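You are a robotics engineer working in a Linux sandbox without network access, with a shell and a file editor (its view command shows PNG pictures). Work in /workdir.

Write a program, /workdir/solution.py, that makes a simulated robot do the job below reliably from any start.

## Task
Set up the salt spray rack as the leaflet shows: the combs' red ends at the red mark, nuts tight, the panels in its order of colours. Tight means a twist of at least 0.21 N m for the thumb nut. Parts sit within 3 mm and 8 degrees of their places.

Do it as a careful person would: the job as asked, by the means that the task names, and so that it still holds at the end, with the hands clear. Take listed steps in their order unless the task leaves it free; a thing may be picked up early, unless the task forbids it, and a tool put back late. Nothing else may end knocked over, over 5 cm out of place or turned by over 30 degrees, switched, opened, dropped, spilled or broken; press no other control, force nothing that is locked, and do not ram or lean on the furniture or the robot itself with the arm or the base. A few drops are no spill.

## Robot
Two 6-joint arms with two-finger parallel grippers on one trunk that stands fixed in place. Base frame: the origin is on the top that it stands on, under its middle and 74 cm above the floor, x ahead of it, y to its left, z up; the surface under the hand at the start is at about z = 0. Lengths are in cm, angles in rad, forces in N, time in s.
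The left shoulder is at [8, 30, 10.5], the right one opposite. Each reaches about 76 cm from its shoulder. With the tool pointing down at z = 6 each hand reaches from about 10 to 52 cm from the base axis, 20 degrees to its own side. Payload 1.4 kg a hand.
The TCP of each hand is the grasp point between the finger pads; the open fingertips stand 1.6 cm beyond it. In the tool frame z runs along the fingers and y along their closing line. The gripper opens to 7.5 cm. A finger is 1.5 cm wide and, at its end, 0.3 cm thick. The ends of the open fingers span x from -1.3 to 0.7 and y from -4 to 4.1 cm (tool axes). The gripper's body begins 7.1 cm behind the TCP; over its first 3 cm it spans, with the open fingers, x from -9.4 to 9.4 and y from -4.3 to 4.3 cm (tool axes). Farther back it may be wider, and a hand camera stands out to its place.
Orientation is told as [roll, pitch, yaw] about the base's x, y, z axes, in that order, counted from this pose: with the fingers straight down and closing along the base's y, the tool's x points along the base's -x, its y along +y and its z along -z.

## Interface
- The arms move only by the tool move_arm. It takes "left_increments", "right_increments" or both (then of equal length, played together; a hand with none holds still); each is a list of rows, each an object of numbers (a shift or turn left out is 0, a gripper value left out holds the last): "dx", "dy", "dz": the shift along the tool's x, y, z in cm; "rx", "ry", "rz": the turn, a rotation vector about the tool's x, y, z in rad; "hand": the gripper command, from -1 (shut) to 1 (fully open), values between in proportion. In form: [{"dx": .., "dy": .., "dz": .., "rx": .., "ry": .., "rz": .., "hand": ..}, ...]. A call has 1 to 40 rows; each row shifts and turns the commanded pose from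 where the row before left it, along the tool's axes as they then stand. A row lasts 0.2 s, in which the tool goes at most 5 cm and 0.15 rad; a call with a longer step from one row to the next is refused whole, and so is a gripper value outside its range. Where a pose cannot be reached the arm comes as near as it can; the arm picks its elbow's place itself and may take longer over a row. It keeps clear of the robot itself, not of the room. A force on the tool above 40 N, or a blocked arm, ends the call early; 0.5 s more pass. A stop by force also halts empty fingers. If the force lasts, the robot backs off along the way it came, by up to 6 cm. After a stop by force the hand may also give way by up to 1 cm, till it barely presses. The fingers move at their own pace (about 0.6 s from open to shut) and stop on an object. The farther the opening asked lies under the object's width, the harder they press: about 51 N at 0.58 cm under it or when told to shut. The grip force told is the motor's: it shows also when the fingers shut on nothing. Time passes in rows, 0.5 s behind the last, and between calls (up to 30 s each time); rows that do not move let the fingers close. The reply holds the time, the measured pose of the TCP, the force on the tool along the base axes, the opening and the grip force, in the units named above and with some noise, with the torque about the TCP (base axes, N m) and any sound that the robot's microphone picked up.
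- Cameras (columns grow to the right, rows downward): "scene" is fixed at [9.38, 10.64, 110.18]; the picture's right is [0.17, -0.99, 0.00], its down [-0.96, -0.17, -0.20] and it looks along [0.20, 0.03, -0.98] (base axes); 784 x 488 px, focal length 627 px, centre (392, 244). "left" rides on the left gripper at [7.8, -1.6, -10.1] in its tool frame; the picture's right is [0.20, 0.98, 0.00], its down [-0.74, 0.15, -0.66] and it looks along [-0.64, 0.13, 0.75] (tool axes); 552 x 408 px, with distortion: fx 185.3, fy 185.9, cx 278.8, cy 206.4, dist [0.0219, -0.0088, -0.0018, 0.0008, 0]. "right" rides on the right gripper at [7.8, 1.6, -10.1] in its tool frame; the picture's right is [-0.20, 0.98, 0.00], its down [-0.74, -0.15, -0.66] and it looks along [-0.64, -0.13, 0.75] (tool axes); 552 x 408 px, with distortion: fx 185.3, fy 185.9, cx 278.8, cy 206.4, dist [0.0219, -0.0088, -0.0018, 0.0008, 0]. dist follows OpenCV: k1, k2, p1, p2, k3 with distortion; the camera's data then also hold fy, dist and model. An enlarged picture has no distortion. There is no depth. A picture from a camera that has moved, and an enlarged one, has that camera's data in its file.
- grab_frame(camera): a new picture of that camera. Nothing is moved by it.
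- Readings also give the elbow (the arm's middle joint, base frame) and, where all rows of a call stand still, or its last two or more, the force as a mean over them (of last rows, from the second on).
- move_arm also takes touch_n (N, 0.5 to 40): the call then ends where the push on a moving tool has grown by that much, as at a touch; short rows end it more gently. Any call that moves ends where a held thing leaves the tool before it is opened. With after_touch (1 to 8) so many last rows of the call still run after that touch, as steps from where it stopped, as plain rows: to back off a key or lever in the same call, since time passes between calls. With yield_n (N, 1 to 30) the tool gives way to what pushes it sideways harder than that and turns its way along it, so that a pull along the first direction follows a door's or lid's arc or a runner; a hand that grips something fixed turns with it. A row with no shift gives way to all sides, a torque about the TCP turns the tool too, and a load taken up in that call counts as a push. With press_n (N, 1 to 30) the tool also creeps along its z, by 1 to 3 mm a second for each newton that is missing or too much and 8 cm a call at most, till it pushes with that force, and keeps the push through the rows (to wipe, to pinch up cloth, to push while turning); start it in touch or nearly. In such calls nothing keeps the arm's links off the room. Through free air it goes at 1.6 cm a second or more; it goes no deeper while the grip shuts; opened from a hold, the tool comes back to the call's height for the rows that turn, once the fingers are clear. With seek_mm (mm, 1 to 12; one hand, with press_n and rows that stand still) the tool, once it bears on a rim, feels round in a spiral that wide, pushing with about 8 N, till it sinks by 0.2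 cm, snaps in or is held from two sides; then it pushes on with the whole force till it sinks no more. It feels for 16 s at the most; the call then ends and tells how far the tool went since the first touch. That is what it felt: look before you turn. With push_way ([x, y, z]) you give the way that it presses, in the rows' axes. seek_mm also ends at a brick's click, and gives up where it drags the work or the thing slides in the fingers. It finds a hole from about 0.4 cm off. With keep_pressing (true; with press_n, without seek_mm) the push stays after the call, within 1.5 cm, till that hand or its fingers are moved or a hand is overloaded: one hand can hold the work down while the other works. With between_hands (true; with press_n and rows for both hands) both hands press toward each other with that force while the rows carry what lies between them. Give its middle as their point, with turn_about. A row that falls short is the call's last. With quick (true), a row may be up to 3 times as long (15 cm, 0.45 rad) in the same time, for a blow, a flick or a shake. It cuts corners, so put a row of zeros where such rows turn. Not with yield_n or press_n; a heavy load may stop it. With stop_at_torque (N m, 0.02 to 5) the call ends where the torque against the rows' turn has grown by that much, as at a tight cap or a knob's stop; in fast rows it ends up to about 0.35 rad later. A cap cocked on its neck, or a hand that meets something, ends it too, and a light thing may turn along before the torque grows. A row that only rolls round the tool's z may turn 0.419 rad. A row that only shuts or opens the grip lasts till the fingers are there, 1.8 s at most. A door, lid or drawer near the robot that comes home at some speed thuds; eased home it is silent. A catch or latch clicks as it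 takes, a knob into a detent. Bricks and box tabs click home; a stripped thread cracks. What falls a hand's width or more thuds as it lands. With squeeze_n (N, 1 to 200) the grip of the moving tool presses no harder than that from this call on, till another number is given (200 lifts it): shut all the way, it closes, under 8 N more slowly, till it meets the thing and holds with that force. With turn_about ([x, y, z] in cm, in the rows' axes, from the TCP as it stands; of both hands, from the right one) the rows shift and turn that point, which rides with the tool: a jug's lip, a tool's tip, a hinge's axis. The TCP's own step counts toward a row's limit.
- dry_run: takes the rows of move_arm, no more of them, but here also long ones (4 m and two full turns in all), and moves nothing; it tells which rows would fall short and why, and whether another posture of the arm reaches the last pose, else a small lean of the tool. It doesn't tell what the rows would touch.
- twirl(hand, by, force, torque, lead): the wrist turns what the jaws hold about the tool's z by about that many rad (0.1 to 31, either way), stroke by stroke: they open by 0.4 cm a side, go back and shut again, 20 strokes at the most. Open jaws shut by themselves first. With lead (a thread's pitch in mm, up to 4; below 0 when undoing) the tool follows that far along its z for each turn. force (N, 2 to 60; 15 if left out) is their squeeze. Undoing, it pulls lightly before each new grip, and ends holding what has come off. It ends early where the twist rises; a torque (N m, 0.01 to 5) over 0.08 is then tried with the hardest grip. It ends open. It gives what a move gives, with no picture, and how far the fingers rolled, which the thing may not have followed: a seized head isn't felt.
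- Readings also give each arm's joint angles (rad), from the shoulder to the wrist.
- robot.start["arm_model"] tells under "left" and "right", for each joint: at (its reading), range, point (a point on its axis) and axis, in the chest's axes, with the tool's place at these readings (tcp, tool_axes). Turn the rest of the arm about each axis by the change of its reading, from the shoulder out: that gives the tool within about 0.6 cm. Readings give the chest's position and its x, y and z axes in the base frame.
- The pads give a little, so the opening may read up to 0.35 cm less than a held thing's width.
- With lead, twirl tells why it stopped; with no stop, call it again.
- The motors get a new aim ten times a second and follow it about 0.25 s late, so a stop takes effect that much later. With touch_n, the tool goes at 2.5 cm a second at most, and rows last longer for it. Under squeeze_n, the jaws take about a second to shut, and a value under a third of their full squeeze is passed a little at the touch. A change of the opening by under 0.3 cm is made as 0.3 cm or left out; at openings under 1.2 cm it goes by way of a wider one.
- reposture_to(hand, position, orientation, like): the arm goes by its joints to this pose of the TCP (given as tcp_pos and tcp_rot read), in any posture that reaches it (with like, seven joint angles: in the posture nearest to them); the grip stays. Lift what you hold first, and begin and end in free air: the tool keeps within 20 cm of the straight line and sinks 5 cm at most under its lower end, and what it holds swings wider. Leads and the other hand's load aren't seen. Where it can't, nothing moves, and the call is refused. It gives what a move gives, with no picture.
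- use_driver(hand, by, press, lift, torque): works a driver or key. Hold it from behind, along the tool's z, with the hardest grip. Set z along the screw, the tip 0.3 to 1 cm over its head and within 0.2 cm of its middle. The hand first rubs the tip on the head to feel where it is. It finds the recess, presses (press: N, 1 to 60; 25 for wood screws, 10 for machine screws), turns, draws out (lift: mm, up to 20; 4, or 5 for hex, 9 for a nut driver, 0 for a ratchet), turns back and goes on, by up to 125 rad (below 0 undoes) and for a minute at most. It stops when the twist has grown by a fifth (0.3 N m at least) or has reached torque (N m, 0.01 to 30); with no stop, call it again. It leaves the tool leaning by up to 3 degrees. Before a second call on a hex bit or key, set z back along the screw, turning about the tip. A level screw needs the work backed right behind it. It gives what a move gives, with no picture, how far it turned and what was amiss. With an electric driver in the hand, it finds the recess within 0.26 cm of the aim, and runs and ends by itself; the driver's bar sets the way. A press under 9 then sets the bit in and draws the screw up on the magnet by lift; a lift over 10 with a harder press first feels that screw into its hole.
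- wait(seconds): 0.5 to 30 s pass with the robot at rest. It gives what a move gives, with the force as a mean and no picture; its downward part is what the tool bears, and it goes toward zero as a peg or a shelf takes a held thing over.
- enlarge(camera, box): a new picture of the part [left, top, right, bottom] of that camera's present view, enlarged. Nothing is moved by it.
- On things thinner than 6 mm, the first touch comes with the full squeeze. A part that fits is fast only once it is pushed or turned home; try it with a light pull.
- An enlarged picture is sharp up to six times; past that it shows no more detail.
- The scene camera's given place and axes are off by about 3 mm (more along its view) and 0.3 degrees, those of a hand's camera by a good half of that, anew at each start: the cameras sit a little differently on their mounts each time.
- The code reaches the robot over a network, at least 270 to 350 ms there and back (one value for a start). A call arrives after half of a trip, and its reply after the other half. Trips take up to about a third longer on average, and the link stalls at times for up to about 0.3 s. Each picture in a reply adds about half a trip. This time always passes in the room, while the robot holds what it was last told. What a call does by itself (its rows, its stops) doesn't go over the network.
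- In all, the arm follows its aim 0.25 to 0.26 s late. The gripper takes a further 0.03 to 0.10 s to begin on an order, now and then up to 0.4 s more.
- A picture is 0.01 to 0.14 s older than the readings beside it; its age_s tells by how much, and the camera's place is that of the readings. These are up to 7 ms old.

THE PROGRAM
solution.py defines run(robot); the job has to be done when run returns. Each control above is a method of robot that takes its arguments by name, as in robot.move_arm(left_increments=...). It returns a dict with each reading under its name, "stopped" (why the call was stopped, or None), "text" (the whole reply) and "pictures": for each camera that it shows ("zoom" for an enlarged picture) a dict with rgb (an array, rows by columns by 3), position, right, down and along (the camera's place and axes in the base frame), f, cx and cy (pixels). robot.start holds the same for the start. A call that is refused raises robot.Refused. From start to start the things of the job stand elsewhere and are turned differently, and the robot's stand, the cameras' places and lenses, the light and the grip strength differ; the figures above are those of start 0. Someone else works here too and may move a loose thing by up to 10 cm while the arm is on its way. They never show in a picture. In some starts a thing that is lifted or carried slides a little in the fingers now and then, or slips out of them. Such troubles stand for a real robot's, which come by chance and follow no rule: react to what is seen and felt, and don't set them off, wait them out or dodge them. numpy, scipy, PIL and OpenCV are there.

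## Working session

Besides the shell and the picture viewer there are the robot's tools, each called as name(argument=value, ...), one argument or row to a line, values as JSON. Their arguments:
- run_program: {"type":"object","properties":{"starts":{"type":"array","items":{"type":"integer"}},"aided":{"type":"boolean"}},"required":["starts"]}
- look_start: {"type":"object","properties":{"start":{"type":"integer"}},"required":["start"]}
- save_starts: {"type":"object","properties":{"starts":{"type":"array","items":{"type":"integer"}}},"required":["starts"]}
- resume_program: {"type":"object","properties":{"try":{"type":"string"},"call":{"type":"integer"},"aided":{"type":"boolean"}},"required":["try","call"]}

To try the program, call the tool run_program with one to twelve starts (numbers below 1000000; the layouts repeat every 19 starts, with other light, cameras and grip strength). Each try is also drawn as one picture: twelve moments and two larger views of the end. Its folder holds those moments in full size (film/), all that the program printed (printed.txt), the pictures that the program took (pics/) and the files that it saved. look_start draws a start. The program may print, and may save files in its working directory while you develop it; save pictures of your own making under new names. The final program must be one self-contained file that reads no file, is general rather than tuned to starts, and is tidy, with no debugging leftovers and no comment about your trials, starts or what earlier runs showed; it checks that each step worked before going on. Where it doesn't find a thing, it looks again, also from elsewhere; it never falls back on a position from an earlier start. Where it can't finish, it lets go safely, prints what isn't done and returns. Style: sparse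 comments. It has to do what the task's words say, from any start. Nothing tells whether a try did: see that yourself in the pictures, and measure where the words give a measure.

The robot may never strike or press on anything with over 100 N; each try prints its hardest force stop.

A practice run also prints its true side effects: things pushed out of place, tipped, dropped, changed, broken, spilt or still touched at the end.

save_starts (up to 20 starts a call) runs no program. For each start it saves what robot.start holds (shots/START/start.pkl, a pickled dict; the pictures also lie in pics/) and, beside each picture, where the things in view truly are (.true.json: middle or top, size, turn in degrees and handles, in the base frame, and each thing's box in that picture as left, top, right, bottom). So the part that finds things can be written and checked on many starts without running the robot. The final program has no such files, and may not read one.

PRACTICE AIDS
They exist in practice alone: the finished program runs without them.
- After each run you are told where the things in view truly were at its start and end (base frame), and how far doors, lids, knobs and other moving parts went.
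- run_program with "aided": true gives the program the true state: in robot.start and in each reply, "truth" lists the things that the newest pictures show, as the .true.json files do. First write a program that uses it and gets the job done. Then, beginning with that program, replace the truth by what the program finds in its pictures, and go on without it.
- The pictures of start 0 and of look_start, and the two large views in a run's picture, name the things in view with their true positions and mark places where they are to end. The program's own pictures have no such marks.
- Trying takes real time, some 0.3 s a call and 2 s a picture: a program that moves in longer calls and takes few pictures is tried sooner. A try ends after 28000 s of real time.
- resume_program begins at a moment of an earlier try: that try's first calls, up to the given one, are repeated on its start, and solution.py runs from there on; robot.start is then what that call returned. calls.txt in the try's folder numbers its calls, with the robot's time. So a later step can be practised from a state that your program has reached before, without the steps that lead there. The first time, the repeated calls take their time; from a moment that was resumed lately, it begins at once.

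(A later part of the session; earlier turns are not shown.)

```bash
cd /workdir; cat src/p2_shapes.py src/p3_vision.py
```

```text
# ---------------------------------------------------------------- shapes

PLAIN, SOLID, WHITE, DARK, RED, BLUE, YELLOW, ORANGE, PAINT = range(9)
PLATE = 1.2
GROOVES = (-1.5, -5.9)
STUD_X, STUD_Y, STUD_TOP = 13.8, -3.7, 4.9
RING_X, RING_Y = 7.5, 5.1
LEAN = 20 * DEG
SLOTS = -9.97 + 3.5 * np.arange(6)
BLOCK_SLOTS = -10.0 + 4.0 * np.arange(6)
PAGE = shift(z=0.3) @ rx(60 * DEG)


def box(x0, x1, y0, y1, z0, z1):
    return np.array(list(itertools.product((x0, x1), (y0, y1), (z0, z1))), float)


def rectangle(x0, x1, y0, y1, z):
    return np.array([(x0, y0, z), (x1, y0, z), (x1, y1, z), (x0, y1, z)], float)


def circle(r, z, centre=(0, 0), n=32):
    t = np.arange(n) * 2 * np.pi / n
    r = r * (1 + 3.3 / n ** 2)
    return np.c_[centre[0] + r * np.cos(t), centre[1] + r * np.sin(t), np.full(n, z)]


def lathe(profile, centre=(0, 0), n=32):
    return np.vstack([circle(r, z, centre, n) for r, z in profile])


def grid(xs, ys, zs):
    return np.array(list(itertools.product(xs, ys, zs)), float)


class Shape:
    """Convex solids for contact and occlusion, edges for fitting, coloured spots for finding."""

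    def __init__(self, name, count=1):
        self.name, self.count = name, count
        self.solids, self.corners = [], []
        self.edges, self.spots, self.balls = np.zeros((0, 17)), np.zeros((0, 5)), np.zeros((0, 4))
        self.round = False
        self.rests = [np.eye(4)]
        self.twins = [np.eye(4)]

    def edge(self, a, b, n1, n2, crease, colour, inward):
        self.edges = np.vstack([self.edges, np.r_[a, b, n1, n2, crease, colour, inward]])

    def solid(self, V, colour=None, crease=0.9, above=-9.0):
        hull = ConvexHull(V)
        self.solids.append(np.unique(hull.equations.round(4), axis=0))
        self.corners.append(V[hull.vertices])
        for f, neighbours in enumerate(hull.neighbors if colour is not None else []):
            for k, g in enumerate(neighbours):
                n1, n2 = hull.equations[[f, g], :3]
                a, b = V[np.delete(hull.simplices[f], k)]
                if g > f and n1 @ n2 < 0.9999 and max(a[2], b[2]) > above:
                    self.edge(a, b, n1, n2, n1 @ n2 < crease, colour, -n1 - n2)

    def outline(self, P, colour=PLAIN, normal=UP):
        for a, b in zip(P, np.roll(P, -1, 0)):
            self.edge(a, b, normal, np.zeros(3), 1, colour, P.mean(0) - (a + b) / 2)

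    def spot(self, P, colour, weight):
        self.spots = np.vstack([self.spots, np.c_[P, np.full(len(P), colour), np.full(len(P), weight / len(P))]])

    def ball(self, P, radius):
        self.balls = np.vstack([self.balls, np.c_[P, np.full(len(P), radius)]])


def make_base():
    s = Shape("base")
    s.solid(np.vstack([box(-16.2, 16.2, -8.5, 8.5, 0.15, PLATE - 0.15), box(-16.05, 16.05, -8.35, 8.35, 0, PLATE)]),
            SOLID, crease=-1)
    s.outline(rectangle(-15.3, -11.7, 1.5, 3.1, PLATE), RED)
    for y in GROOVES:
        s.outline(rectangle(-15.15, 15.15, y - 0.72, y + 0.72, PLATE + 0.45))
        s.outline(rectangle(-15.35, 15.35, y - 0.92, y + 0.92, PLATE + 0.45))
    for k in (-1, 1):
        for r in (2.3, 2.62):
            s.outline(circle(r, PLATE + 0.5, (k * RING_X, RING_Y)))
        s.solid(lathe([(0.39, PLATE), (0.39, STUD_TOP - 0.12), (0.29, STUD_TOP)], (k * STUD_X, STUD_Y), 16), WHITE,
                crease=-1, above=PLATE + 0.1)
    s.anchor, s.colour, s.pitch = np.array([-13.5, 2.3, PLATE]), RED, 4 * DEG
    s.spot(grid(np.linspace(-15, 15, 8), np.linspace(-7.5, 7.5, 4), [PLATE]), SOLID, 0.7)
    s.spot(grid((-14.5, -13.5, -12.5), [2.3], [PLATE]), RED, 0.3)
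    s.spot(np.vstack([grid(np.linspace(-15, 15, 6), (-10, 10), [0.5]), grid((-17.7, 17.7), (-6, 0, 6), [0.5])]),
           SOLID, -0.6)
    return s


def make_comb():
    s = Shape("comb", 2)
    profile = [(-15, 0), (-15, 1), (-11.6, 1), (-11.6, 3.2)]
    for x in SLOTS:
        mouth, throat = x + 2.4 * np.tan(LEAN), x + 2.0 * np.tan(LEAN)
        profile += [(mouth - 0.35, 3.2), (throat - 0.15, 2.8), (x - 0.15, 0.8), (x + 0.15, 0.8), (throat + 0.15, 2.8),
                    (mouth + 0.35, 3.2)]
    P = np.array([(x, 0, z) for x, z in profile + [(11.6, 3.2), (11.6, 1), (15, 1), (15, 0)]], float)
    across = np.array([0, 0.6, 0])
    normals = np.cross(unit(np.roll(P, -1, 0) - P), [0, 1, 0])
    for a, b, n, before in zip(P, np.roll(P, -1, 0), normals, np.roll(normals, 1, 0)):
        in_slot = max(abs(a[0]), abs(b[0])) < 11 and min(a[2], b[2]) < 3
        colour = RED if max(a[0], b[0]) < -9.4 and min(a[2], b[2]) > 0.9 else WHITE if min(a[2], b[2]) > 0.9 else PLAIN
        if not in_slot or min(a[2], b[2]) > 2.7:
            for k in (-1, 1):
                s.edge(a + k * across, b + k * across, n, k * unit(across), 1, PLAIN if in_slot else colour,
                       -n - k * across)
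        if abs(a[0]) > 11 or a[2] > 3:
            s.edge(a - across, a + across, n, before, 1, PLAIN, -n - before)
    s.solid(box(-15, 15, -0.6, 0.6, 0, 1))
    s.solid(box(-11.6, 11.6, -0.6, 0.6, 0, 3.2))
    s.anchor, s.colour, s.pitch = np.array([-10.6, 0, 2.6]), RED, 1.5 * DEG
    s.spot(np.array([(-14, 0, 0.9), (-12.7, 0, 0.9), (-10.6, 0, 2.2), (-10.6, 0, 3.1)]), RED, 0.35)
    s.spot(np.vstack([grid(SLOTS + 2.6, [0], [3.2]), [(13.5, 0, 1)]]), WHITE, 0.35)
    s.spot(grid(np.linspace(-8, 14, 8), [0], [0.9]), SOLID, 0.3)
    s.spot(grid(np.linspace(-12, 12, 7), (-3.5, 3.5), [1.6]), WHITE, -0.4)
    s.spot(np.array([(-17, 0, 1), (-11, -3.5, 1.6), (-11, 3.5, 1.6), (-6, 0, 2)]), RED, -0.3)
    s.ball(grid(np.linspace(-14.5, 14.5, 30), [0], [0.55]), 0.6)
    s.ball(grid(np.linspace(-11, 11, 23), [0], [2.6]), 0.7)
    s.rests += [shift(z=0.6) @ rx(k * np.pi / 2) for k in (-1, 1)]
    return s


def make_bar():
    s = Shape("bar", 2)
    s.solid(box(-1, 1, -3.6, 3.6, -0.5, 0.5), BLUE)
    for k in (-1, 1):
        s.outline(circle(0.5, 0.5 * k, n=16), normal=k * UP)
    s.anchor, s.colour, s.pitch = np.zeros(3), BLUE, 10 * DEG
    s.spot(grid((-0.6, 0.6), (-3.1, -1.2, 1.2, 3.1), [0.2]), BLUE, 1)
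    s.spot(np.vstack([grid((-2.2, 2.2), (-3, -1, 1, 3), [0]), grid([0], (-4.8, 4.8), [0])]), BLUE, -0.8)
    s.ball(grid((-0.5, 0.5), np.linspace(-3.1, 3.1, 8), [0]), 0.55)
    s.rests = [shift(z=0.5), shift(z=1.0) @ ry(np.pi / 2)]
    s.twins = [np.eye(4), rx(np.pi), ry(np.pi), rz(np.pi)]
    return s


def make_nut():
    s = Shape("nut", 2)
    s.solid(lathe([(1.4, 0.6), (1.4, 1.6)]), YELLOW)
    s.solid(lathe([(0.9, 0), (0.9, 0.6)]), YELLOW)
    s.outline(circle(0.42, 1.6, n=16))
    s.outline(circle(0.42, 0, n=16), normal=-UP)
    s.anchor, s.colour, s.pitch, s.round = np.array([0, 0, 1.1]), YELLOW, 20 * DEG, True
    s.spot(lathe([(1.0, 0.9), (1.0, 1.4)], n=6), YELLOW, 1)
    s.spot(circle(2.8, 1.0, n=8), YELLOW, -0.9)
    s.ball(circle(0.85, 1.1, n=8), 0.6)
    s.ball(circle(0.5, 0.4, n=5), 0.42)
    s.rests += [shift(z=1.6) @ rx(np.pi), shift(z=1.4) @ rx(np.pi / 2)]
    return s


def make_cylinder():
    s = Shape("cylinder", 2)
    s.solid(lathe([(2.2, 0), (2.2, 0.6), (2.1, 0.7)]), BLUE, crease=-1)
    s.solid(lathe([(1.45, 0.7), (1.45, 10)]), SOLID, above=1)
    s.outline(circle(1.28, 10))
    s.anchor, s.colour, s.pitch, s.round = np.array([0, 0, 0.4]), BLUE, 10 * DEG, True
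    s.spot(circle(1.8, 0.4, n=10), BLUE, 0.8)
    s.spot(grid([0], [0], np.linspace(3, 9.5, 5)), SOLID, 0.3)
    s.spot(circle(3.6, 0.4, n=10), BLUE, -0.7)
    s.ball(circle(1.75, 0.42, n=14), 0.5)
    s.ball(grid([0], [0], np.linspace(1.6, 8.8, 7)), 1.6)
    s.rests += [shift(z=2.195) @ rx(np.pi / 2 + np.arctan(0.75 / 9.4))]
    return s


def make_funnel():
    s = Shape("funnel", 2)
    s.solid(lathe([(0.43, 3.0), (2.9, 7.0), (2.9, 7.8)]), ORANGE, crease=-1, above=3.1)
    s.solid(lathe([(0.35, 0), (0.43, 3.0)], n=16), ORANGE, crease=-1)
    s.anchor, s.colour, s.pitch, s.round = np.array([0, 0, 6.3]), ORANGE, 10 * DEG, True
    s.spot(lathe([(2.5, 7.4), (1.5, 5.3)], n=8), ORANGE, 0.75)
    s.spot(grid([0], [0], (0.5, 1.5, 2.5, 3.5)), ORANGE, 0.25)
    s.spot(np.vstack([lathe([(4.2, 7.6), (3.4, 3.0)], n=8)]), ORANGE, -0.6)
    s.ball(circle(2.35, 7.3, n=14), 0.65)
    s.ball(np.array([(0, 0, 5.9)]), 1.9)
    s.ball(np.array([(0, 0, 4.3)]), 1.1)
    s.ball(grid([0], [0], np.linspace(0.4, 3, 5)), 0.45)
    s.rests += [shift(z=0.8), shift(z=0.33) @ rx(np.pi / 2 - np.arctan(2.55 / 7)), shift(z=7.8) @ rx(np.pi)]
    return s


def make_panel():
    s = Shape("panel", 6)
    s.solid(box(-0.1, 0.1, -3.5, 3.5, 0, 10), SOLID)
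    s.anchor, s.colour, s.pitch = np.array([0, 0, 5.0]), SOLID, 8 * DEG
    s.spot(grid([0], (-3, -1, 1, 3), np.linspace(0.5, 9.5, 5)), SOLID, 1)
    s.spot(np.vstack([grid([0], (-4.3, 4.3), (1, 4, 6, 9)), grid([0], (-2, 2), (-0.8, 10.8))]), SOLID, -0.8)
    s.ball(grid([0], np.linspace(-3.25, 3.25, 8), np.linspace(0.25, 9.75, 11)), 0.3)
    s.rests = [shift(z=0.1) @ ry(np.pi / 2)]
    s.twins = [np.eye(4), rz(np.pi)]
    return s


def make_block(filled):
    s = Shape("block")
    s.solid(box(-11.5, 11.5, -2.5, 2.5, 0, 0.6), SOLID, above=0.1)
    for x in BLOCK_SLOTS:
        s.solid(box(x - 0.85, x + 0.85, -2.5, 2.5, 0, 2.5), PLAIN, above=1)
        if filled:
            s.solid(box(x - 0.1, x + 0.1, -3.5, 3.5, 0.6, 10.6), SOLID)
    s.anchor, s.colour, s.pitch = np.array([-10, 0, 8.0]), PAINT, 4 * DEG
    faces = grid(BLOCK_SLOTS, (-2.7, 0, 2.7), (6, 9.7))
    s.spot(faces, PAINT, 0.7)
    s.spot(faces, SOLID, 0.3)
    s.spot(grid(np.linspace(-11, 11, 8), (-1.8, 1.8), [0.8]), SOLID, 0.35)
    s.spot(np.vstack([grid(BLOCK_SLOTS, (-5.5, 5.5), (1, 10)), grid((-13.5, 13.5), (-2, 2), (1, 10))]), SOLID, -0.45)
    return s


def make_stand():
    s = Shape("stand")
    s.solid(box(-7, 7, -2.5, 2.5, 0, 0.8), SOLID)
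    for x in (-4.5, 4.5):
        s.solid(lathe([(1.2, 0.8), (1.2, 4.8)], (x, 0), 20), PLAIN, above=1)
        s.outline(circle(0.92, 4.8, (x, 0), 20), DARK)
    s.anchor, s.colour, s.pitch = np.array([0, 0, 0.8]), SOLID, 8 * DEG
    s.spot(grid(np.linspace(-6.4, 6.4, 6), (-1.9, 1.9), [0.6]), SOLID, 0.75)
    s.spot(grid((-4.5, 4.5), [0], [4.8]), DARK, 0.25)
    s.spot(np.vstack([grid((-6, -2, 2, 6), (-3.9, 3.9), [0.4]), grid((-8.4, 8.4), (-1.5, 1.5), [0.4])]), SOLID, -0.8)
    return s


def make_leaflet():
    s = Shape("leaflet")
    facing = PAGE[:3, 2]
    s.solid(np.vstack([apply(PAGE, box(-21, 21, 0, 29.7, -0.3, -0.05)), rectangle(-21, 21, 0.3, 15, 0)]))
    s.outline(apply(PAGE, rectangle(-21, 21, 0, 29.7, 0)), WHITE, facing)
    s.outline(apply(PAGE, rectangle(3.5, 16.5, 1.07, 7.82, 0)), DARK, facing)
    for u in (7.0, 13.0):
        s.outline(apply(PAGE, circle(1.13, 0, (u, 6.47), 16)), ORANGE, facing)
    s.anchor, s.colour, s.pitch = apply(PAGE, np.array([[7.0, 6.47, 0]]))[0], ORANGE, 3 * DEG
    s.spot(apply(PAGE, grid((7, 13), [6.47], [0])), ORANGE, 0.4)
    s.spot(apply(PAGE, grid((4.3, 10, 15.7), (5, 7.2), [0])), DARK, 0.3)
    s.spot(apply(PAGE, grid((-17, -2, 1.7, 18.5), (2, 7), [0])), WHITE, 0.3)
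    s.spot(apply(PAGE, grid((-23, 23), (2, 8), [0])), WHITE, -0.2)
    return s


def make_finger():
    """One finger, its pad in the plane y = 0; rows hold z, back x, front x and thickness."""
    s = Shape("finger")
    rows = [(1.65, -0.8, 0.7, 0.3), (0.7, -1.5, 0.75, 0.5), (-0.3, -2.3, 0.8, 0.75), (-1.5, -3.4, 0.9, 1.1),
            (-2.8, -4.5, 1.0, 1.6), (-4.3, -6.5, 1.1, 2.0), (-5.6, -10, 1.2, 2.4)]
    s.solid(np.vstack([box(x0, x1, 0, t, z, z) for z, x0, x1, t in rows]))
    for z, x0, x1, t in rows:
        r = t / 2
        xs = np.linspace(x0 + r, x1 - r, int((x1 - x0) / max(0.55, 1.5 * r)) + 1)
        s.ball(grid(xs, [r], [min(z, 1.65 - r)]), r)
    return s


def make_palm():
    s = Shape("palm")
    s.solid(box(-9.6, 1.2, -4.4, 4.4, -8.8, -5.8))
    s.solid(lathe([(3.0, -8.8), (3.0, -19)], (-4.4, 0), 12))
    return s


BASE, COMB, BAR, NUT, CYLINDER, FUNNEL = make_base(), make_comb(), make_bar(), make_nut(), make_cylinder(), make_funnel()
PANEL, BLOCK, FULL_BLOCK = make_panel(), make_block(False), make_block(True)
STAND, LEAFLET, FINGER, PALM = make_stand(), make_leaflet(), make_finger(), make_palm()
MIRROR = np.diag([1.0, -1, 1, 1])


def line_of_balls(link, a, b, n, radius):
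    return np.c_[np.linspace(a, b, n), np.full(n, radius), np.full(n, link)]


def arm_balls(side, opening):
    """Rows of x, y, z, radius and the number of the frame that carries the ball."""
    finger = np.c_[FINGER.balls + [0, opening / 2, 0, 0], np.full(len(FINGER.balls), 6)]
    palm = [line_of_balls(6, (-8.2, y, -7.4), (-0.2, y, -7.4), 4, 1.9) for y in (-3, 0, 3)]
    return np.vstack([finger, finger * [1, -1, 1, 1, 1], *palm,
                      line_of_balls(6, (-4.4, 0, -10.5), (-4.4, 0, -17), 3, 3.8),
                      line_of_balls(6, (0, -0.5 * side, -11.8), (6, -1.4 * side, -11.8), 3, 1.4),
                      line_of_balls(6, (8.8, -1.7 * side, -11), (8.8, -1.7 * side, -11), 1, 2.5),
                      line_of_balls(4, (0, 0, 0), (0, 0, 7.4), 3, 4.8),
                      line_of_balls(2, (0, 0, 0), (3, 0, 6), 2, 5.0),
                      line_of_balls(2, (7, 0, 6), (21, 0, 6), 4, 4.3),
                      line_of_balls(1, (0, 0, 6), (0, 0, 22), 5, 4.8)])


# ---------------------------------------------------------------- pictures

TABLE_TINT = np.array([-0.26, -0.01])


class Lens:
    def __init__(self, data):
        self.size = np.array(np.shape(data["rgb"])[1::-1])
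        self.focal = np.array([data["f"], data.get("fy", data["f"])])
        self.centre = np.array([data["cx"], data["cy"]])
        self.distortion = data.get("dist")
        left, _, right = np.linalg.svd(np.c_[data["right"], data["down"], data["along"]])
        self.given = shift(*data["position"])
        self.given[:3, :3] = left @ right

    def pixels(self, X):
        p = X[..., :2] / np.maximum(X[..., 2:], 0.5)
        if self.distortion is not None:
            k1, k2, p1, p2, _ = self.distortion
            x, y = p[..., 0], p[..., 1]
            r2 = np.minimum(x * x + y * y, 5)
            g = 1 + k1 * r2 + k2 * r2 * r2
            p = np.stack([x * g + 2 * p1 * x * y + p2 * (r2 + 2 * x * x),
                          y * g + p1 * (r2 + 2 * y * y) + 2 * p2 * x * y], -1)
        return p * self.focal + self.centre

    def shows(self, U, border=3):
        return ((U > border) & (U < self.size - border)).all(-1)


class Picture(Lens):
    def __init__(self, data, eye):
        super().__init__(data)
        self.eye, self.rgb = eye, np.asarray(data["rgb"])
        L = np.log(cv2.GaussianBlur(self.rgb.astype(np.float32), (0, 0), 0.6) + 20)
        self.shades = np.dstack([L.mean(2), 1.3 * (L[..., 0] - L[..., 1]), L[..., 2] - L[..., 1]])
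        self.sort_colours()

    def sort_colours(self):
        """Maps of how well each pixel fits each colour, with the table as white balance."""
        L = np.log(cv2.GaussianBlur(self.rgb.astype(np.float32), (0, 0), 0.8) + 10)
        u, v, light = L[..., 0] - L[..., 1], L[..., 2] - L[..., 1], L[..., 1]
        table = (u < -0.14) & (u > -0.45) & (v - u > 0.13) & (np.abs(v) < 0.15) & (light > 4.2)
        if table.mean() > 0.06:
            self.eye.cast = np.array([np.median(u[table]), np.median(v[table])]) - TABLE_TINT
        level = np.median(light[table]) if table.mean() > 0.02 else np.percentile(light, 60) + 0.25
        u, v, light = u - self.eye.cast[0], v - self.eye.cast[1], light - level
        self.tints = np.dstack([u, v, light])
        table = ramp(u, -0.09, -0.19) * ramp(np.abs(v), 0.25, 0.12) * ramp(light, -1.3, -0.8)
        red = ramp(u, 0.15, 0.4) * ramp(v + 0.4 * u, -0.1, 0.08)
        blue = ramp(v, 0.16, 0.33) * ramp(u, 0.1, -0.1)
        yellow = ramp(v, -0.25, -0.5) * ramp(u, -0.27, -0.12) * ramp(u + 0.3 * v, 0.14, 0.02)
        orange = ramp(v + 0.4 * u, 0, -0.2) * ramp(u + 0.3 * v, 0.1, 0.25)
        green = ramp(u, -0.15, -0.3) * ramp(v, -0.15, -0.28)
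        white = ramp(np.hypot(u + 0.03, v + 0.03), 0.24, 0.15) * ramp(light, -0.3, -0.05)
        paint = np.maximum.reduce([red, blue, yellow, green])
        self.maps = np.stack([0 * u, 1 - table, white, ramp(light, -0.55, -0.95), red, blue, yellow, orange, paint])
        self.maps = self.maps.astype(np.float32)

    def sample(self, maps, colour, U):
        I = np.clip(U, 0, self.size - 1).astype(int)
        return maps[colour, I[..., 1], I[..., 0]]

    def steps(self, U, N, reach):
        """Strength of a change of colour along each normal, at every half pixel."""
        s = np.arange(-reach - 1, reach + 1.01, 0.5)
        along, total = np.c_[N[:, 1], -N[:, 0]], 0
        for k in (-1.2, 0, 1.2):
            Q = (U[:, None] + s[:, None] * N[:, None] + k * along[:, None] - 0.5).astype(np.float32)
            total = total + cv2.remap(self.shades, Q[..., 0], Q[..., 1], cv2.INTER_LINEAR,
                                      borderMode=cv2.BORDER_REPLICATE) / 3
        return norm(total[:, 3:-1] - total[:, 1:-3], axis=2)


def pierced(X, eye, solids, margin):
    """Which of the points cannot be seen from the eye."""
    hit = np.zeros(len(X), bool)
    for S in solids:
        a, b = X @ S[:, :3].T + S[:, 3] - margin, (eye - X) @ S[:, :3].T
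        t = -a / np.where(np.abs(b) < 1e-9, 1e-9, b)
        enter, leave = np.where(b < -1e-9, t, 0).max(1), np.where(b >= -1e-9, t, 1).min(1)
        hit |= np.maximum(enter, 0) < np.minimum(leave, 1)
    return hit


def near_rays(X, centres, radii):
    t = np.clip(X @ centres.T / (X * X).sum(1)[:, None], 0, 1)
    return norm(t[..., None] * X[:, None] - centres, axis=2) < radii


class Cover:
    """What may hide a point from a camera: shapes and balls, in the camera's frame."""

    def __init__(self, shapes, balls):
        self.shapes, self.balls = shapes, balls
        bounds = [np.vstack(shape.corners) for shape, _, _ in shapes]
        self.centres = np.array([apply(M, (V.max(0) + V.min(0))[None] / 2)[0] for V, (_, M, _) in zip(bounds, shapes)])
        self.radii = np.array([norm(np.ptp(V, axis=0)) / 2 + 1 for V in bounds])

    def hides(self, X):
        hit = near_rays(X, self.balls[:, :3], self.balls[:, 3]).any(1)
        if self.shapes:
            for close, (shape, M, margin) in zip(near_rays(X, self.centres, self.radii).T, self.shapes):
                close = close & ~hit
                if close.any():
                    back = inv(M)
                    hit[close] = pierced(apply(back, X[close]), back[:3, 3], shape.solids, margin)
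        return hit


class Contour:
    """Points on the visible edges of a shape with the pose M in a picture's camera frame."""

    def __init__(self, picture, shape, M, cover):
        eye, E = inv(M)[:3, 3], shape.edges
        front1, front2 = (((eye - E[:, :3]) * E[:, k:k + 3]).sum(1) > 0 for k in (6, 9))
        keep = np.where(E[:, 12] > 0, front1 | front2, front1 != front2)
        E, colour = E[keep], np.where(front1 & front2, PLAIN, E[:, 13])[keep].astype(int)
        a, d = E[:, :3], E[:, 3:6] - E[:, :3]
        sight = a + d / 2 - eye
        count = norm(np.cross(d, sight), axis=1) / np.maximum((sight ** 2).sum(1), 25) * picture.focal[0]
        count /= np.clip(count.sum() / 150, 1.2, 3)
        ends = np.r_[0, np.cumsum(np.minimum(count, 400))]
        u = np.arange(0.5, ends[-1])
        i = np.searchsorted(ends, u) - 1
        X = a[i] + d[i] * ((u - ends[i]) / (ends[i + 1] - ends[i]))[:, None]
        Y = apply(M, X)
        ok = (Y[:, 2] > 2) & picture.shows(picture.pixels(Y), 4)
        ok[ok] = ~pierced(X[ok], eye, shape.solids, -0.03)
        self.whole = ok.sum()
        ok[ok] = ~cover.hides(Y[ok])
        ok[np.flatnonzero(ok)[RNG.permutation(ok.sum())[900:]]] = False
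        self.X, self.Y, i = X[ok], Y[ok], i[ok]
        self.U, self.colour, self.edge = picture.pixels(self.Y), colour[i], np.flatnonzero(keep)[i]
        T = unit(picture.pixels(apply(M, self.X + 0.01 * unit(d[i]))) - self.U)
        N = np.c_[-T[:, 1], T[:, 0]]
        inward = picture.pixels(apply(M, self.X + 0.01 * E[i, 14:17])) - self.U
        self.N = N * np.where((inward * N).sum(1) < 0, -1, 1)[:, None]


def pixel_jacobian(picture, M, X):
    U = picture.pixels(apply(M, X))
    return np.stack([(picture.pixels(apply(M @ twist(1e-4 * e), X)) - U) * 1e4 for e in np.eye(6)], 2)


def align(picture, U, N, colour, J, C):
    """The twist, within the spread C, that best puts outlines around their colours."""
    used = np.flatnonzero(colour > 0)
    if len(used) < 8:
        return np.zeros(6)
    used = RNG.permutation(used)[:250]
    U, N, colour, root = U[used], N[used], colour[used], np.linalg.cholesky(C)
    J = (J[used] @ root).astype(np.float32)
    weight = 1 / np.sqrt(np.bincount(colour)[colour])
    weight /= weight.sum()
    width = np.median(np.sqrt((J ** 2).sum((1, 2)) / 2))
    Z = np.vstack([np.zeros(6), RNG.normal(size=(1200, 6)) * 1.2])
    maps, scale = picture.maps.copy(), 1.0
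    while True:
        blur = max(1.2, 0.4 * width * scale)
        for c in np.unique(colour):
            maps[c] = cv2.blur(cv2.blur(picture.maps[c], (int(1.2 * blur) * 2 + 1,) * 2), (int(blur) * 2 + 1,) * 2)
        Q = U + (Z.astype(np.float32) @ J.reshape(-1, 6).T).reshape(len(Z), -1, 2)
        contrast = picture.sample(maps, colour, Q + blur * N) - picture.sample(maps, colour, Q - blur * N)
        best = Z[np.argsort(0.002 * (Z * Z).sum(1) - contrast @ weight)[:16]]
        if width * scale < 1.0:
            return root @ best[0]
        scale *= 0.65
        Z = np.vstack([best, np.repeat(best, 24, 0) + RNG.normal(size=(384, 6)) * scale * 0.65])


def nearest_steps(strength, expected, window):
    s = (np.arange(strength.shape[1]) - strength.shape[1] // 2) * 0.5
    peak = np.zeros(strength.shape, bool)
    peak[:, 1:-1] = (strength[:, 1:-1] >= strength[:, :-2]) & (strength[:, 1:-1] > strength[:, 2:])
    score = peak * strength / (strength + 0.05) * np.exp(-0.5 * ((s - expected[:, None]) / window) ** 2)
    j, rows = np.clip(score.argmax(1), 1, len(s) - 2), np.arange(len(strength))
    a, b, c = strength[rows, j - 1], strength[rows, j], strength[rows, j + 1]
    offset = s[j] + 0.25 * np.clip((a - c) / np.minimum(a - 2 * b + c, -1e-6), -1, 1)
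    return offset, np.where(score[rows, j] > 0.02, (b / (b + 0.04)) ** 2, 0)


class Fit:
    """A shape's pose in a picture, sought within the spread C around M; quality is the share of edges met."""

    def __init__(self, picture, shape, M, C, cover, by_colour=True):
        self.M, self.quality, self.contrast, self.points = M, 0.0, 0.0, 0
        total, prior = np.zeros(6), inv(C)
        for window in ((0,) if by_colour else ()) + (2.5, 1.5, 1.0):
            c = Contour(picture, shape, self.M, cover)
            if len(c.X) < 15:
                return
            J = pixel_jacobian(picture, self.M, c.X)
            if shape.round:
                J[..., 5] = 0
            if window == 0:
                d = align(picture, c.U, c.N, c.colour, J, C)
            else:
                J = (J * c.N[..., None]).sum(1)
                strength = picture.steps(c.U, c.N, 7)
                noise = 0.35 ** 2 + (0.015 * picture.focal[0] / np.median(c.Y[:, 2])) ** 2
                d = self.best_start(strength, J, C, total) if window == 2.5 else np.zeros(6)
                for _ in range(4):
                    offset, weight = nearest_steps(strength, J @ d, window)
                    weight = weight / (1 + ((offset - J @ d) / (0.5 * window)) ** 2)
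                    W = J.T * weight * min(1, 40 / max(weight.sum(), 1)) / noise
                    d = np.linalg.solve(W @ J + prior, W @ offset - prior @ total)
            total = total + d
            self.M = self.M @ twist(d)
        self.contour, self.points = c, len(c.X)
        self.miss = offset - J @ d
        self.met = (np.abs(self.miss) < 1) & (weight > 0.1)
        self.quality = self.met.mean()
        coloured = c.colour > 0
        if coloured.sum() > 5:
            inside, outside = (picture.sample(picture.maps, c.colour, c.U + k * c.N) for k in (2, -2))
            self.contrast = (inside - outside)[coloured].mean()
        self.noise = inv(W @ J + 0.01 * prior)
        self.shifted = untwist(inv(M) @ self.M) + self.noise @ (W @ self.miss - 0.01 * prior @ total)

    @staticmethod
    def best_start(strength, J, C, total):
        """Tries many small twists, so that the fit does not settle on a neighbouring line."""
        root = np.linalg.cholesky(inv(inv(C) + J.T @ J / (len(J) * 1.5)))
        used = RNG.permutation(len(J))[:300]
        gain = np.sqrt(strength[used] / (strength[used] + 0.1))
        D, rows = np.vstack([np.zeros(6), RNG.normal(size=(900, 6)) @ root.T]), np.arange(len(used))
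        for scale in (0.6, 0.35, 0.2, 0.1):
            smooth = gaussian_filter1d(gain, 3 * scale, axis=1)
            j = np.clip(np.rint(D @ J[used].T * 2).astype(int) + gain.shape[1] // 2, 0, gain.shape[1] - 1)
            cost = 0.003 * (((D + total) @ inv(C)) * (D + total)).sum(1) - smooth[rows, j].mean(1)
            best = D[np.argsort(cost)[:12]]
            D = np.vstack([best, np.repeat(best, 25, 0) + RNG.normal(size=(300, 6)) @ root.T * scale])
        return best[0]


def candidates(picture, camera, shape, rest, cover, allowed):
    """Likely poses of a shape that rests on the table, best first."""
    anchor = apply(rest, shape.anchor[None])[0]
    rows, cols = np.nonzero(picture.maps[shape.colour, ::2, ::2] > 0.5)
    rays = np.c_[(np.c_[cols, rows] * 2 + 0.5 - picture.centre) / picture.focal, np.ones(len(rows))]
    fall = rays @ camera[2, :3]
    rays = (rays * ((anchor[2] - camera[2, 3]) / np.minimum(fall, -1e-6))[:, None])[fall < -0.1]
    seeds = apply(camera, rays)
    keep = allowed(seeds)
    cell = 0.5 if shape.colour in (RED, ORANGE, YELLOW, BLUE) else 1.0
    _, first = np.unique(np.rint(seeds[keep, :2] / cell), axis=0, return_index=True)
    seeds, rays = seeds[keep][first], rays[keep][first]
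    seeds = RNG.permutation(seeds[~cover.hides(rays)])[:700] if len(seeds) else seeds
    if not len(seeds):
        return []
    upright = shape.round and abs(rest[2, 2]) > 0.99
    yaws = np.zeros(1) if upright else np.arange(0, 2 * np.pi, shape.pitch)
    turned = rz(yaws) @ shift(-anchor[0], -anchor[1]) @ rest
    spots = apply(turned, shape.spots[:, :3]) @ camera[:3, :3]
    origins = apply(inv(camera), seeds * [1, 1, 0])
    colour, weight = shape.spots[:, 3].astype(int), shape.spots[:, 4]
    score = np.zeros((len(seeds), len(yaws)))
    for i, origin in enumerate(origins):
        U = picture.pixels(spots + origin)
        score[i] = np.where(picture.shows(U, 0), picture.sample(picture.maps, colour, U), 0.3) @ weight
    found = []
    while len(found) < 5 and score.max() > 0.4:
        i, j = np.unravel_index(score.argmax(), score.shape)
        found.append((score[i, j], shift(*seeds[i, :2]) @ turned[j]))
        score[np.ix_(norm(seeds - seeds[i], axis=1) < 2.5, np.cos(yaws - yaws[j]) > 0.9)] = 0
    return found
```

```bash
cd /workdir; cat src/p4_world.py src/p5_plan.py
```

```text
# ---------------------------------------------------------------- what is known

class Thing:
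    """Something with an uncertain pose, kept relative to the table, an arm or another thing."""

    def __init__(self, shape, slot, parent=None, local=None):
        self.shape, self.slot, self.parent, self.local = shape, slot, parent, local
        self.colour, self.misses, self.sightings = None, 0, 0
        self.cast = np.zeros(2)

    def __str__(self):
        return f"{self.colour} panel" if self.colour else self.shape.name

    @property
    def pose(self):
        if isinstance(self.parent, Arm):
            return self.parent.true_tool() @ self.local
        return self.parent.pose @ self.local if self.parent else self.local

    @property
    def known(self):
        return self.local is not None and (not isinstance(self.parent, Thing) or self.parent.known)


class World:
    """A Kalman filter over the arms' reading errors, the cameras' places and the things' poses."""
    PLAY = np.array([0.2, 0.15, 0.15, 0.2, 0.2, 0.2]) * DEG

    def __init__(self, robot):
        self.robot = robot
        self.arms = [Arm(robot, "left"), Arm(robot, "right")]
        slots = (np.arange(6) + 6 * i for i in itertools.count())
        for arm in self.arms:
            arm.slot = np.concatenate([next(slots) for _ in range(3)])
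        shapes = (LEAFLET, BASE, BLOCK, FUNNEL, CYLINDER, COMB, NUT, BAR, STAND, PANEL)
        self.things = [Thing(s, next(slots)) for s in shapes for _ in range(s.count)]
        self.leaflet, self.base, self.block = self.things[:3]
        self.cameras = {name: Thing(None, next(slots)) for name in ("scene", "left", "right")}
        self.P = np.zeros((next(slots)[0],) * 2)
        self.table = [-45.0, 42.0]
        self.surveyed = False
        for name, arm in (("scene", None), ("left", self.arms[0]), ("right", self.arms[1])):
            camera = self.cameras[name]
            camera.name, camera.lens = name, Lens(robot.start["pictures"][name])
            if arm:
                camera.mount = inv(arm.tool(arm.q)) @ camera.lens.given
                self.put(camera, arm, camera.mount, spread(0.18, 0.2))
                sizes = np.r_[np.array([1.5, 1.5, 2.5, 2.5, 2.5, 2.5, 0, 0.6, 0.6, 0.6, 0.6, 0]) * DEG, self.PLAY]
                self.P[arm.slot, arm.slot] = sizes ** 2
                arm.camera = camera
            else:
                self.put(camera, None, camera.lens.given, spread([0.3, 0.3, 0.7], 0.3))

    def all(self, shape):
        return [t for t in self.things if t.shape is shape]

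    def known(self):
        return [t for t in self.things if t.known]

    def other(self, arm):
        return self.arms[arm is self.arms[0]]

    def put(self, thing, parent, local, C):
        thing.parent, thing.local, thing.misses = parent, local, 0
        self.P[thing.slot] = self.P[:, thing.slot] = 0
        self.loosen(thing, C)

    def loosen(self, thing, C):
        self.P[np.ix_(thing.slot, thing.slot)] += C

    def locate(self, node):
        """A pose, and how it depends on the filter's state."""
        H = np.zeros((6, len(self.P)))
        if node is None:
            return np.eye(4), H
        if isinstance(node, Arm):
            J = node.jacobian(node.true_angles(node.q))
            H[:, node.slot] = np.hstack([J, J * node.loads(node.q), J])
            return node.true_tool(), H
        T, H = self.locate(node.parent)
        H = adjoint(inv(node.local)) @ H
        H[:, node.slot] += np.eye(6)
        return T @ node.local, H

    def relative(self, thing, to):
        (A, Ha), (B, Hb) = self.locate(to), self.locate(thing)
        M = inv(A) @ B
        return M, Hb - adjoint(inv(M)) @ Ha

    def attach(self, thing, parent):
        self.age()
        thing.local, H = self.relative(thing, parent)
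        thing.parent = parent
        self.P[thing.slot] = H @ self.P
        self.P[:, thing.slot] = self.P @ H.T

    def age(self):
        """Play in the joints is forgotten as they move."""
        for arm in self.arms:
            keep, slot = np.exp(-arm.travel / 0.8), arm.slot[12:]
            arm.errors[12:] *= keep
            self.P[slot] *= keep[:, None]
            self.P[:, slot] *= keep
            self.P[slot, slot] += (1 - keep ** 2) * self.PLAY ** 2 + np.minimum(0.4 * arm.travel, 0.1 * DEG) ** 2
            arm.travel[:] = 0

    def surprise(self, H, z, R):
        return z @ np.linalg.solve(H @ self.P @ H.T + R, z)

    def update(self, H, z, R):
        K = np.linalg.solve(H @ self.P @ H.T + R, H @ self.P).T
        self.P = self.P - K @ H @ self.P
        self.P = (self.P + self.P.T) / 2
        change = K @ z
        for arm in self.arms:
            arm.errors = arm.errors + change[arm.slot]
        for thing in self.things + list(self.cameras.values()):
            if thing.local is not None:
                thing.local = thing.local @ twist(change[thing.slot])

    def snapshot(self):
        nodes = self.things + list(self.cameras.values())
        return self.P.copy(), [a.errors.copy() for a in self.arms], [(t, t.parent, t.local) for t in nodes]

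    def restore(self, snapshot):
        self.P = snapshot[0].copy()
        for arm, errors in zip(self.arms, snapshot[1]):
            arm.errors = errors.copy()
        for thing, parent, local in snapshot[2]:
            thing.parent, thing.local = parent, local

    @staticmethod
    def on_table(shape, pose, shifts, yaw):
        """The spread of something that can only slide and turn on the table."""
        A = adjoint(inv(pose) @ shift(*pose[:3, 3]))
        C = A @ spread([shifts, shifts, 0.015], [0.1, 0.1, yaw]) @ A.T
        if shape.round:
            C[5], C[:, 5], C[5, 5] = 0, 0, 1e-6
        return C

    def slack(self, thing):
        """How far a thing may be from where it was left without being sought anew."""
        if thing.parent is None:
            return self.on_table(thing.shape, thing.pose, 0.25, 40 / norm(np.ptp(np.vstack(thing.shape.corners), axis=0)) ** 1.2)
        if isinstance(thing.parent, Arm):
            A = adjoint(inv(thing.local) @ shift(z=0.8))
            return A @ spread([0.2, 0.05, 0.2], [1, 3, 1]) @ A.T
        return spread(0.06, 0.6)

    def balls(self, arm, q):
        B = arm_balls(arm.side, arm.width)
        F = arm.frames(arm.true_angles(q))[B[:, 4].astype(int)]
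        return np.c_[apply(F, B[:, None, :3])[:, 0], B[:, 3:]]

    def cover(self, camera, but=(), pose=None):
        back = inv(camera.pose if pose is None else pose)
        shapes = [(t.shape, back @ t.pose, 0.08) for t in self.known() if t not in but]
        balls = [np.c_[np.linspace((0, 0, 3), (-24, 0, 60), 16), np.full(16, 4.5)]]
        for arm in self.arms:
            balls.append(np.c_[np.linspace(arm.root - 7 * UP, arm.root + 2 * UP, 3), np.full(3, 5.0)])
            B = self.balls(arm, arm.q)
            if camera.parent is arm:
                tool = inv(camera.local)
                shapes += [(FINGER, tool @ k @ shift(y=arm.width / 2), 0.3) for k in (np.eye(4), MIRROR)]
                shapes.append((PALM, tool, 0.3))
                B = B[B[:, 4] < 2] if pose is None else B[:0]
            balls.append(B[:, :4] + [0, 0, 0, 0.3])
        balls = np.vstack(balls)
        return Cover(shapes, np.c_[apply(back, balls[:, :3]), balls[:, 3]])

    # ------------------------------------------------------------ looking

    def shoot(self, camera, around=None):
        """A picture, enlarged around some points if they are given."""
        if around is None:
            data = self.robot.grab_frame(camera=camera.name)["pictures"][camera.name]
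        else:
            wide = camera.lens
            U = np.clip(wide.pixels(apply(inv(camera.pose), around)), 0, wide.size)
            size = wide.size * np.clip((np.ptp(U, axis=0) / wide.size).max(), 0.22, 1)
            corner = np.clip((U.min(0) + U.max(0) - size) / 2, 0, wide.size - size)
            frame = np.r_[corner, corner + size].astype(int).tolist()
            data = self.robot.enlarge(camera=camera.name, box=frame)["pictures"]["zoom"]
        picture = Picture(data, camera)
        if camera.parent:
            camera.parent.note(camera.parent.q, picture.given @ inv(camera.mount))
        self.age()
        return picture

    def observe(self, picture, thing, slack=1.0):
        """Refines a thing's pose. True if it is there, False if it is not, None if the picture cannot tell."""
        M, H = self.relative(thing, picture.eye)
        C = 2 * H @ self.P @ H.T + slack ** 2 * self.slack(thing) + spread(0.03, 0.1)
        fit = Fit(picture, thing.shape, M, C, self.cover(picture.eye, [thing]))
        if fit.points < 25:
            return None
        if fit.quality < 0.5:
            return False if fit.points > 0.4 * fit.contour.whole else None
        A = adjoint(shift(*fit.contour.X.mean(0)))
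        R = fit.noise + A @ spread(0.012 + 0.001 * np.median(fit.contour.Y[:, 2]), 0.1) @ A.T
        if self.surprise(H, fit.shifted, R) > 22:
            if fit.quality < 0.62:
                return None
            self.loosen(thing, slack ** 2 * self.slack(thing))
            R = R * max(1, self.surprise(H, fit.shifted, R) / 16)
        self.update(H, fit.shifted, R)
        thing.misses, thing.sightings = 0, thing.sightings + 1
        return True

    def bearings(self, picture):
        """Roughly fixes a hand camera's pose by everything known in its picture."""
        camera, H = self.locate(picture.eye)
        C = H @ self.P @ H.T
        if np.trace(C[3:, 3:]) < (1.0 * DEG) ** 2:
            return
        parts = [(t, Contour(picture, t.shape, inv(camera) @ t.pose, self.cover(picture.eye, [t]))) for t in self.known()]
        parts = [(c.Y, c.U, c.N, c.colour) for _, c in parts if len(c.X)]
        if parts:
            Y, U, N, colour = map(np.concatenate, zip(*parts))
            J = pixel_jacobian(picture, np.eye(4), Y)
            d = align(picture, U, N, colour, J, 1.5 * C + spread(0.2, 0.2))
            J = (J * N[..., None]).sum(1)[colour > 0]
            self.update(H, -d, inv(J.T @ J / max(len(J), 50) + 0.01 * inv(C)) + spread(0.3, 0.3))

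    def review(self, picture, things=None):
        """Observes known things, and forgets those that are not where they were."""
        before = self.snapshot()
        self.bearings(picture)
        seen = {t: self.observe(picture, t) for t in (self.known() if things is None else things) if t.known}
        if list(seen.values()).count(True) < list(seen.values()).count(False):
            self.restore(before)
            return {}
        for thing, there in seen.items():
            thing.misses += there is False
            if thing.misses > 1 and thing.parent is None:
                thing.local = None
        return seen

    def over_table(self, X):
        return (X[:, 0] > -9) & (X[:, 0] < 64) & (X[:, 1] > self.table[0] - 6) & (X[:, 1] < self.table[1] + 6)

    def measure_table(self, picture):
        X = grid(np.arange(0, 50, 2.0), np.arange(-110, 110, 2.0), [0])
        Y = apply(inv(picture.eye.pose), X)
        U = picture.pixels(Y)
        bare = (Y[:, 2] > 0.6 * norm(Y, axis=1)) & picture.shows(U) & (picture.sample(picture.maps, SOLID, U) < 0.3)
        ys = X[:110, 1][bare.reshape(-1, 110).sum(0) > 5]
        self.table = [min([self.table[0], *ys]), max([self.table[1], *ys])]

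    def overlaps(self, shape, pose):
        X = apply(pose, shape.spots[shape.spots[:, 4] > 0, :3])
        for t in self.known():
            Y = apply(inv(t.pose), X)
            if any(np.mean((Y @ S[:, :3].T + S[:, 3]).max(1) < 0.15) > 0.2 for S in t.shape.solids):
                return True
        return False

    def search(self, picture, thing):
        """Seeks a thing whose place is not known."""
        shape = FULL_BLOCK if thing is self.block else thing.shape
        camera, H = self.locate(picture.eye)
        cover, best = self.cover(picture.eye), (0, None)
        found = [c for rest in shape.rests for c in candidates(picture, camera, shape, rest, cover, self.over_table)]
        for score, pose in sorted(found, key=lambda c: -c[0])[:8]:
            A = adjoint(inv(pose) @ camera) @ H
            C = self.on_table(shape, pose, 0.7, 1.5 * shape.pitch / DEG) + A @ self.P @ A.T + spread(0.03, 0.1)
            fit = Fit(picture, shape, inv(camera) @ pose, C, cover)
            merit = fit.quality + 0.5 * fit.contrast + 0.3 * score
            if (fit.points > 30 and fit.quality > 0.6 and fit.contrast > 0.3 and merit > best[0]
                    and fit.points > 0.45 * fit.contour.whole and not self.overlaps(shape, camera @ fit.M)):
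                best = merit, pose, fit
        if best[1] is None:
            return False
        _, pose, fit = best
        self.put(thing, None, pose, self.on_table(shape, pose, 3.0, 20))
        self.update(self.relative(thing, picture.eye)[1], fit.shifted, 2 * fit.noise + spread(0.1, 0.3))
        thing.sightings = 1
        if thing is self.block:
            for panel, x in zip(self.all(PANEL), BLOCK_SLOTS):
                if panel.local is None and panel.colour is None:
                    self.put(panel, thing, shift(x, 0, 0.6), spread([0.03, 0.1, 0.02], [0.2, 2, 0.5]))
        return True

    def search_all(self, picture):
        self.measure_table(picture)
        failed = set()
        for thing in self.things:
            if thing.local is None and thing.shape not in failed and (thing.shape is not PANEL or thing.colour):
                if not self.search(picture, thing):
                    failed.add(thing.shape)


# ---------------------------------------------------------------- keeping clear

LEVERS = np.array([32.0, 35, 30, 22, 15, 9])
FIXTURES = Shape("fixtures")
FIXTURES.solid(lathe([(5.6, 0), (5.6, 9)], n=12))
FIXTURES.solid(np.vstack([circle(4.2, 9, n=8), circle(5.5, 60, (-22, 0), 8)]))
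FIXTURES.solid(box(61, 100, -150, 150, 0, 14))
FIXTURES.solid(box(75, 100, -150, 150, 0, 100))
for _y in (-30, 30):
    FIXTURES.solid(box(2.3, 9.7, _y - 10.2, _y + 10.2, 0, 0.8))
UNSEEN = Shape("unseen")
UNSEEN.solid(box(-10, 80, -150, 150, 0, 12))
UNSEEN.solid(box(52, 80, -150, 150, 0, 30))


class Room:
    """Clearance of an arm and its load; the load may touch what is in ignore (None being the table)."""

    def __init__(self, world, arm, opening=None, load=None, ignore=(), partner=None):
        self.arm, self.wall = arm, world.table[1] + 8
        self.balls = arm_balls(arm.side, arm.opening if opening is None else opening)
        self.own = len(self.balls)
        if load is None and arm.held:
            load = arm.held, arm.held.local
        if load:
            B = load[0].shape.balls
            self.balls = np.vstack([self.balls, np.c_[apply(load[1], B[:, :3]), B[:, 3], np.full(len(B), 6)]])
        self.carried, self.solids = np.arange(len(self.balls)) >= self.own, []
        self.add(FIXTURES, np.eye(4))
        if not world.surveyed:
            self.add(UNSEEN, np.eye(4), self.balls[:, 4] < 2)
        for thing in world.known():
            if not load or thing is not load[0]:
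                self.add(thing.shape, thing.pose, self.carried & (thing in ignore))
        self.on_table = None in ignore
        other = world.other(arm)
        column = np.c_[np.linspace(other.root - 7 * UP, other.root + 2 * UP, 3), np.full(3, 5.5)]
        self.other = np.vstack([world.balls(other, other.q if partner is None else partner)[:, :4], column])

    def add(self, shape, pose, exempt=np.False_):
        for S, V in zip(shape.solids, shape.corners):
            V = apply(pose, V)
            self.solids.append((S @ inv(pose), V.min(0), V.max(0), exempt))

    def points(self, Q):
        F = self.arm.frames(self.arm.true_angles(np.atleast_2d(Q)))
        X = np.empty((len(F), len(self.balls), 3))
        for link in np.unique(self.balls[:, 4]):
            on = self.balls[:, 4] == link
            X[:, on] = apply(F[:, int(link)], self.balls[on, :3])
        return X, F

    def clearance(self, Q, cap=4.0):
        X, F = self.points(Q)
        r = self.balls[:, 3]
        gap = np.minimum(X[..., 2] - r + 99 * (self.carried & self.on_table), self.wall - X[..., 1] - r)
        hand = self.balls[:, 4] > 3
        for a, b, radius in ((self.arm.root * [1, 1, 0], self.arm.root, 5.5), (F[:, 1, None, :3, 3], F[:, 2, None, :3, 3], 4.0)):
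            t = np.clip(((X[:, hand] - a) * (b - a)).sum(-1) / ((b - a) ** 2).sum(-1), 0, 1)
            gap[:, hand] = np.minimum(gap[:, hand], norm(X[:, hand] - a - t[..., None] * (b - a), axis=-1) - radius - r[hand])
        low, high = X.min(0) - r[:, None] - cap, X.max(0) + r[:, None] + cap
        for planes, lo, hi, exempt in self.solids:
            near = np.flatnonzero(((high > lo) & (low < hi)).all(1) & ~exempt)
            if len(near):
                Y = X[:, near]
                i, j = np.nonzero(np.maximum(lo - Y, Y - hi).max(2) - r[near] < cap)
                d = (Y[i, j] @ planes[:, :3].T + planes[:, 3]).max(1) - r[near[j]]
                gap[i, near[j]] = np.minimum(gap[i, near[j]], d)
        gap = np.minimum(gap.min(1), cap)
        C, R = self.other[:, :3], self.other[:, 3]
        close = ((high[:, None] > C - R[:, None]) & (low[:, None] < C + R[:, None])).all(2)
        mine, theirs = close.any(1), close.any(0)
        if mine.any():
            Y, C = X[:, mine], C[theirs]
            d = np.sqrt(np.maximum((Y * Y).sum(-1)[..., None] - 2 * Y @ C.T + (C * C).sum(1), 0))
            gap = np.minimum(gap, (d - R[theirs] - r[mine, None]).min((1, 2)))
        return gap

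    def route(self, start, goal):
        """Joint waypoints that keep clear, the more so the farther they are from both ends."""
        ends = np.array([start, goal])
        tight, tips = self.clearance(ends), self.arm.true_tool(ends)

        def spare(Q):
            away = norm(self.arm.true_tool(Q)[:, None, :3, 3] - tips[:, :3, 3], axis=2)
            return self.clearance(Q, 2.5) - np.minimum((np.minimum(tight, 0.8 * tight) - 0.05 + 0.2 * away).min(1), 2.2)

        for count in (60, 200, 600):
            t = np.clip(RNG.uniform(-0.4, 1.4, (count, 1)), 0, 1)
            lift = RNG.uniform(0, 1, (count, 1)) ** 2 * [0, -0.55, -0.35, 0, 0, 0]
            noise = RNG.normal(size=(count, 6)) * RNG.choice([0.03, 0.1, 0.3], (count, 1))
            drawn = start + t * (goal - start) + lift + noise
            end = RNG.integers(2, size=count)
            raised, room = self.arm.reach(shift(*(RNG.normal(size=(3, count)) * 2 + RNG.uniform(2, 14, count) * UP[:, None]))
                                          @ tips[end] @ ry(RNG.normal(size=count) * 0.3))
            nodes = np.clip(np.vstack([drawn, raised[room > 0]]), LOW, HIGH)
            nodes = np.vstack([ends, nodes[spare(nodes) > 0]])
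            X = self.points(nodes)[0]
            lowness = ramp((X[..., 2] - self.balls[:, 3]).min(1), 13, 4)
            length = norm((nodes[:, None] - nodes) * LEVERS, axis=2)
            cost = length * (1 + lowness + lowness[:, None]) + 4
            checked = np.zeros(cost.shape, bool)
            for _ in range(count * 2):
                total, before = dijkstra(cost, indices=0, return_predecessors=True)
                if total[1] > 1e5:
                    break
                chain = [1]
                while chain[0] != 0:
                    chain.insert(0, before[chain[0]])
                for i, j in zip(chain, chain[1:]):
                    if not checked[i, j]:
                        checked[i, j] = checked[j, i] = True
                        if spare(np.linspace(nodes[i], nodes[j], int(length[i, j] / 1.2) + 3)[1:-1]).min() < 0:
                            cost[i, j] = cost[j, i] = 1e6
                            break
                else:
                    return nodes[chain]
        raise Trouble(f"no clear way for the {self.arm.name} arm")

    def paced(self, corners):
        """Rows along a route, shorter where there is little room."""
        rows = []
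        for a, b in zip(corners, corners[1:]):
            length = norm((b - a) * LEVERS)
            s = np.linspace(0, length, int(length / 0.7) + 3)
            Q = np.linspace(a, b, len(s))
            pace = np.minimum(0.5 + self.clearance(Q), 1.5 + 0.6 * np.minimum(s, length - s))
            time = np.r_[0, np.cumsum(np.diff(s) / np.maximum(pace[1:], 0.6))]
            marks = np.linspace(0, time[-1], int(time[-1]) + 2)[1:]
            rows += list(a + np.interp(marks, time, s / max(length, 1e-9))[:, None] * (b - a))
        return rows
```

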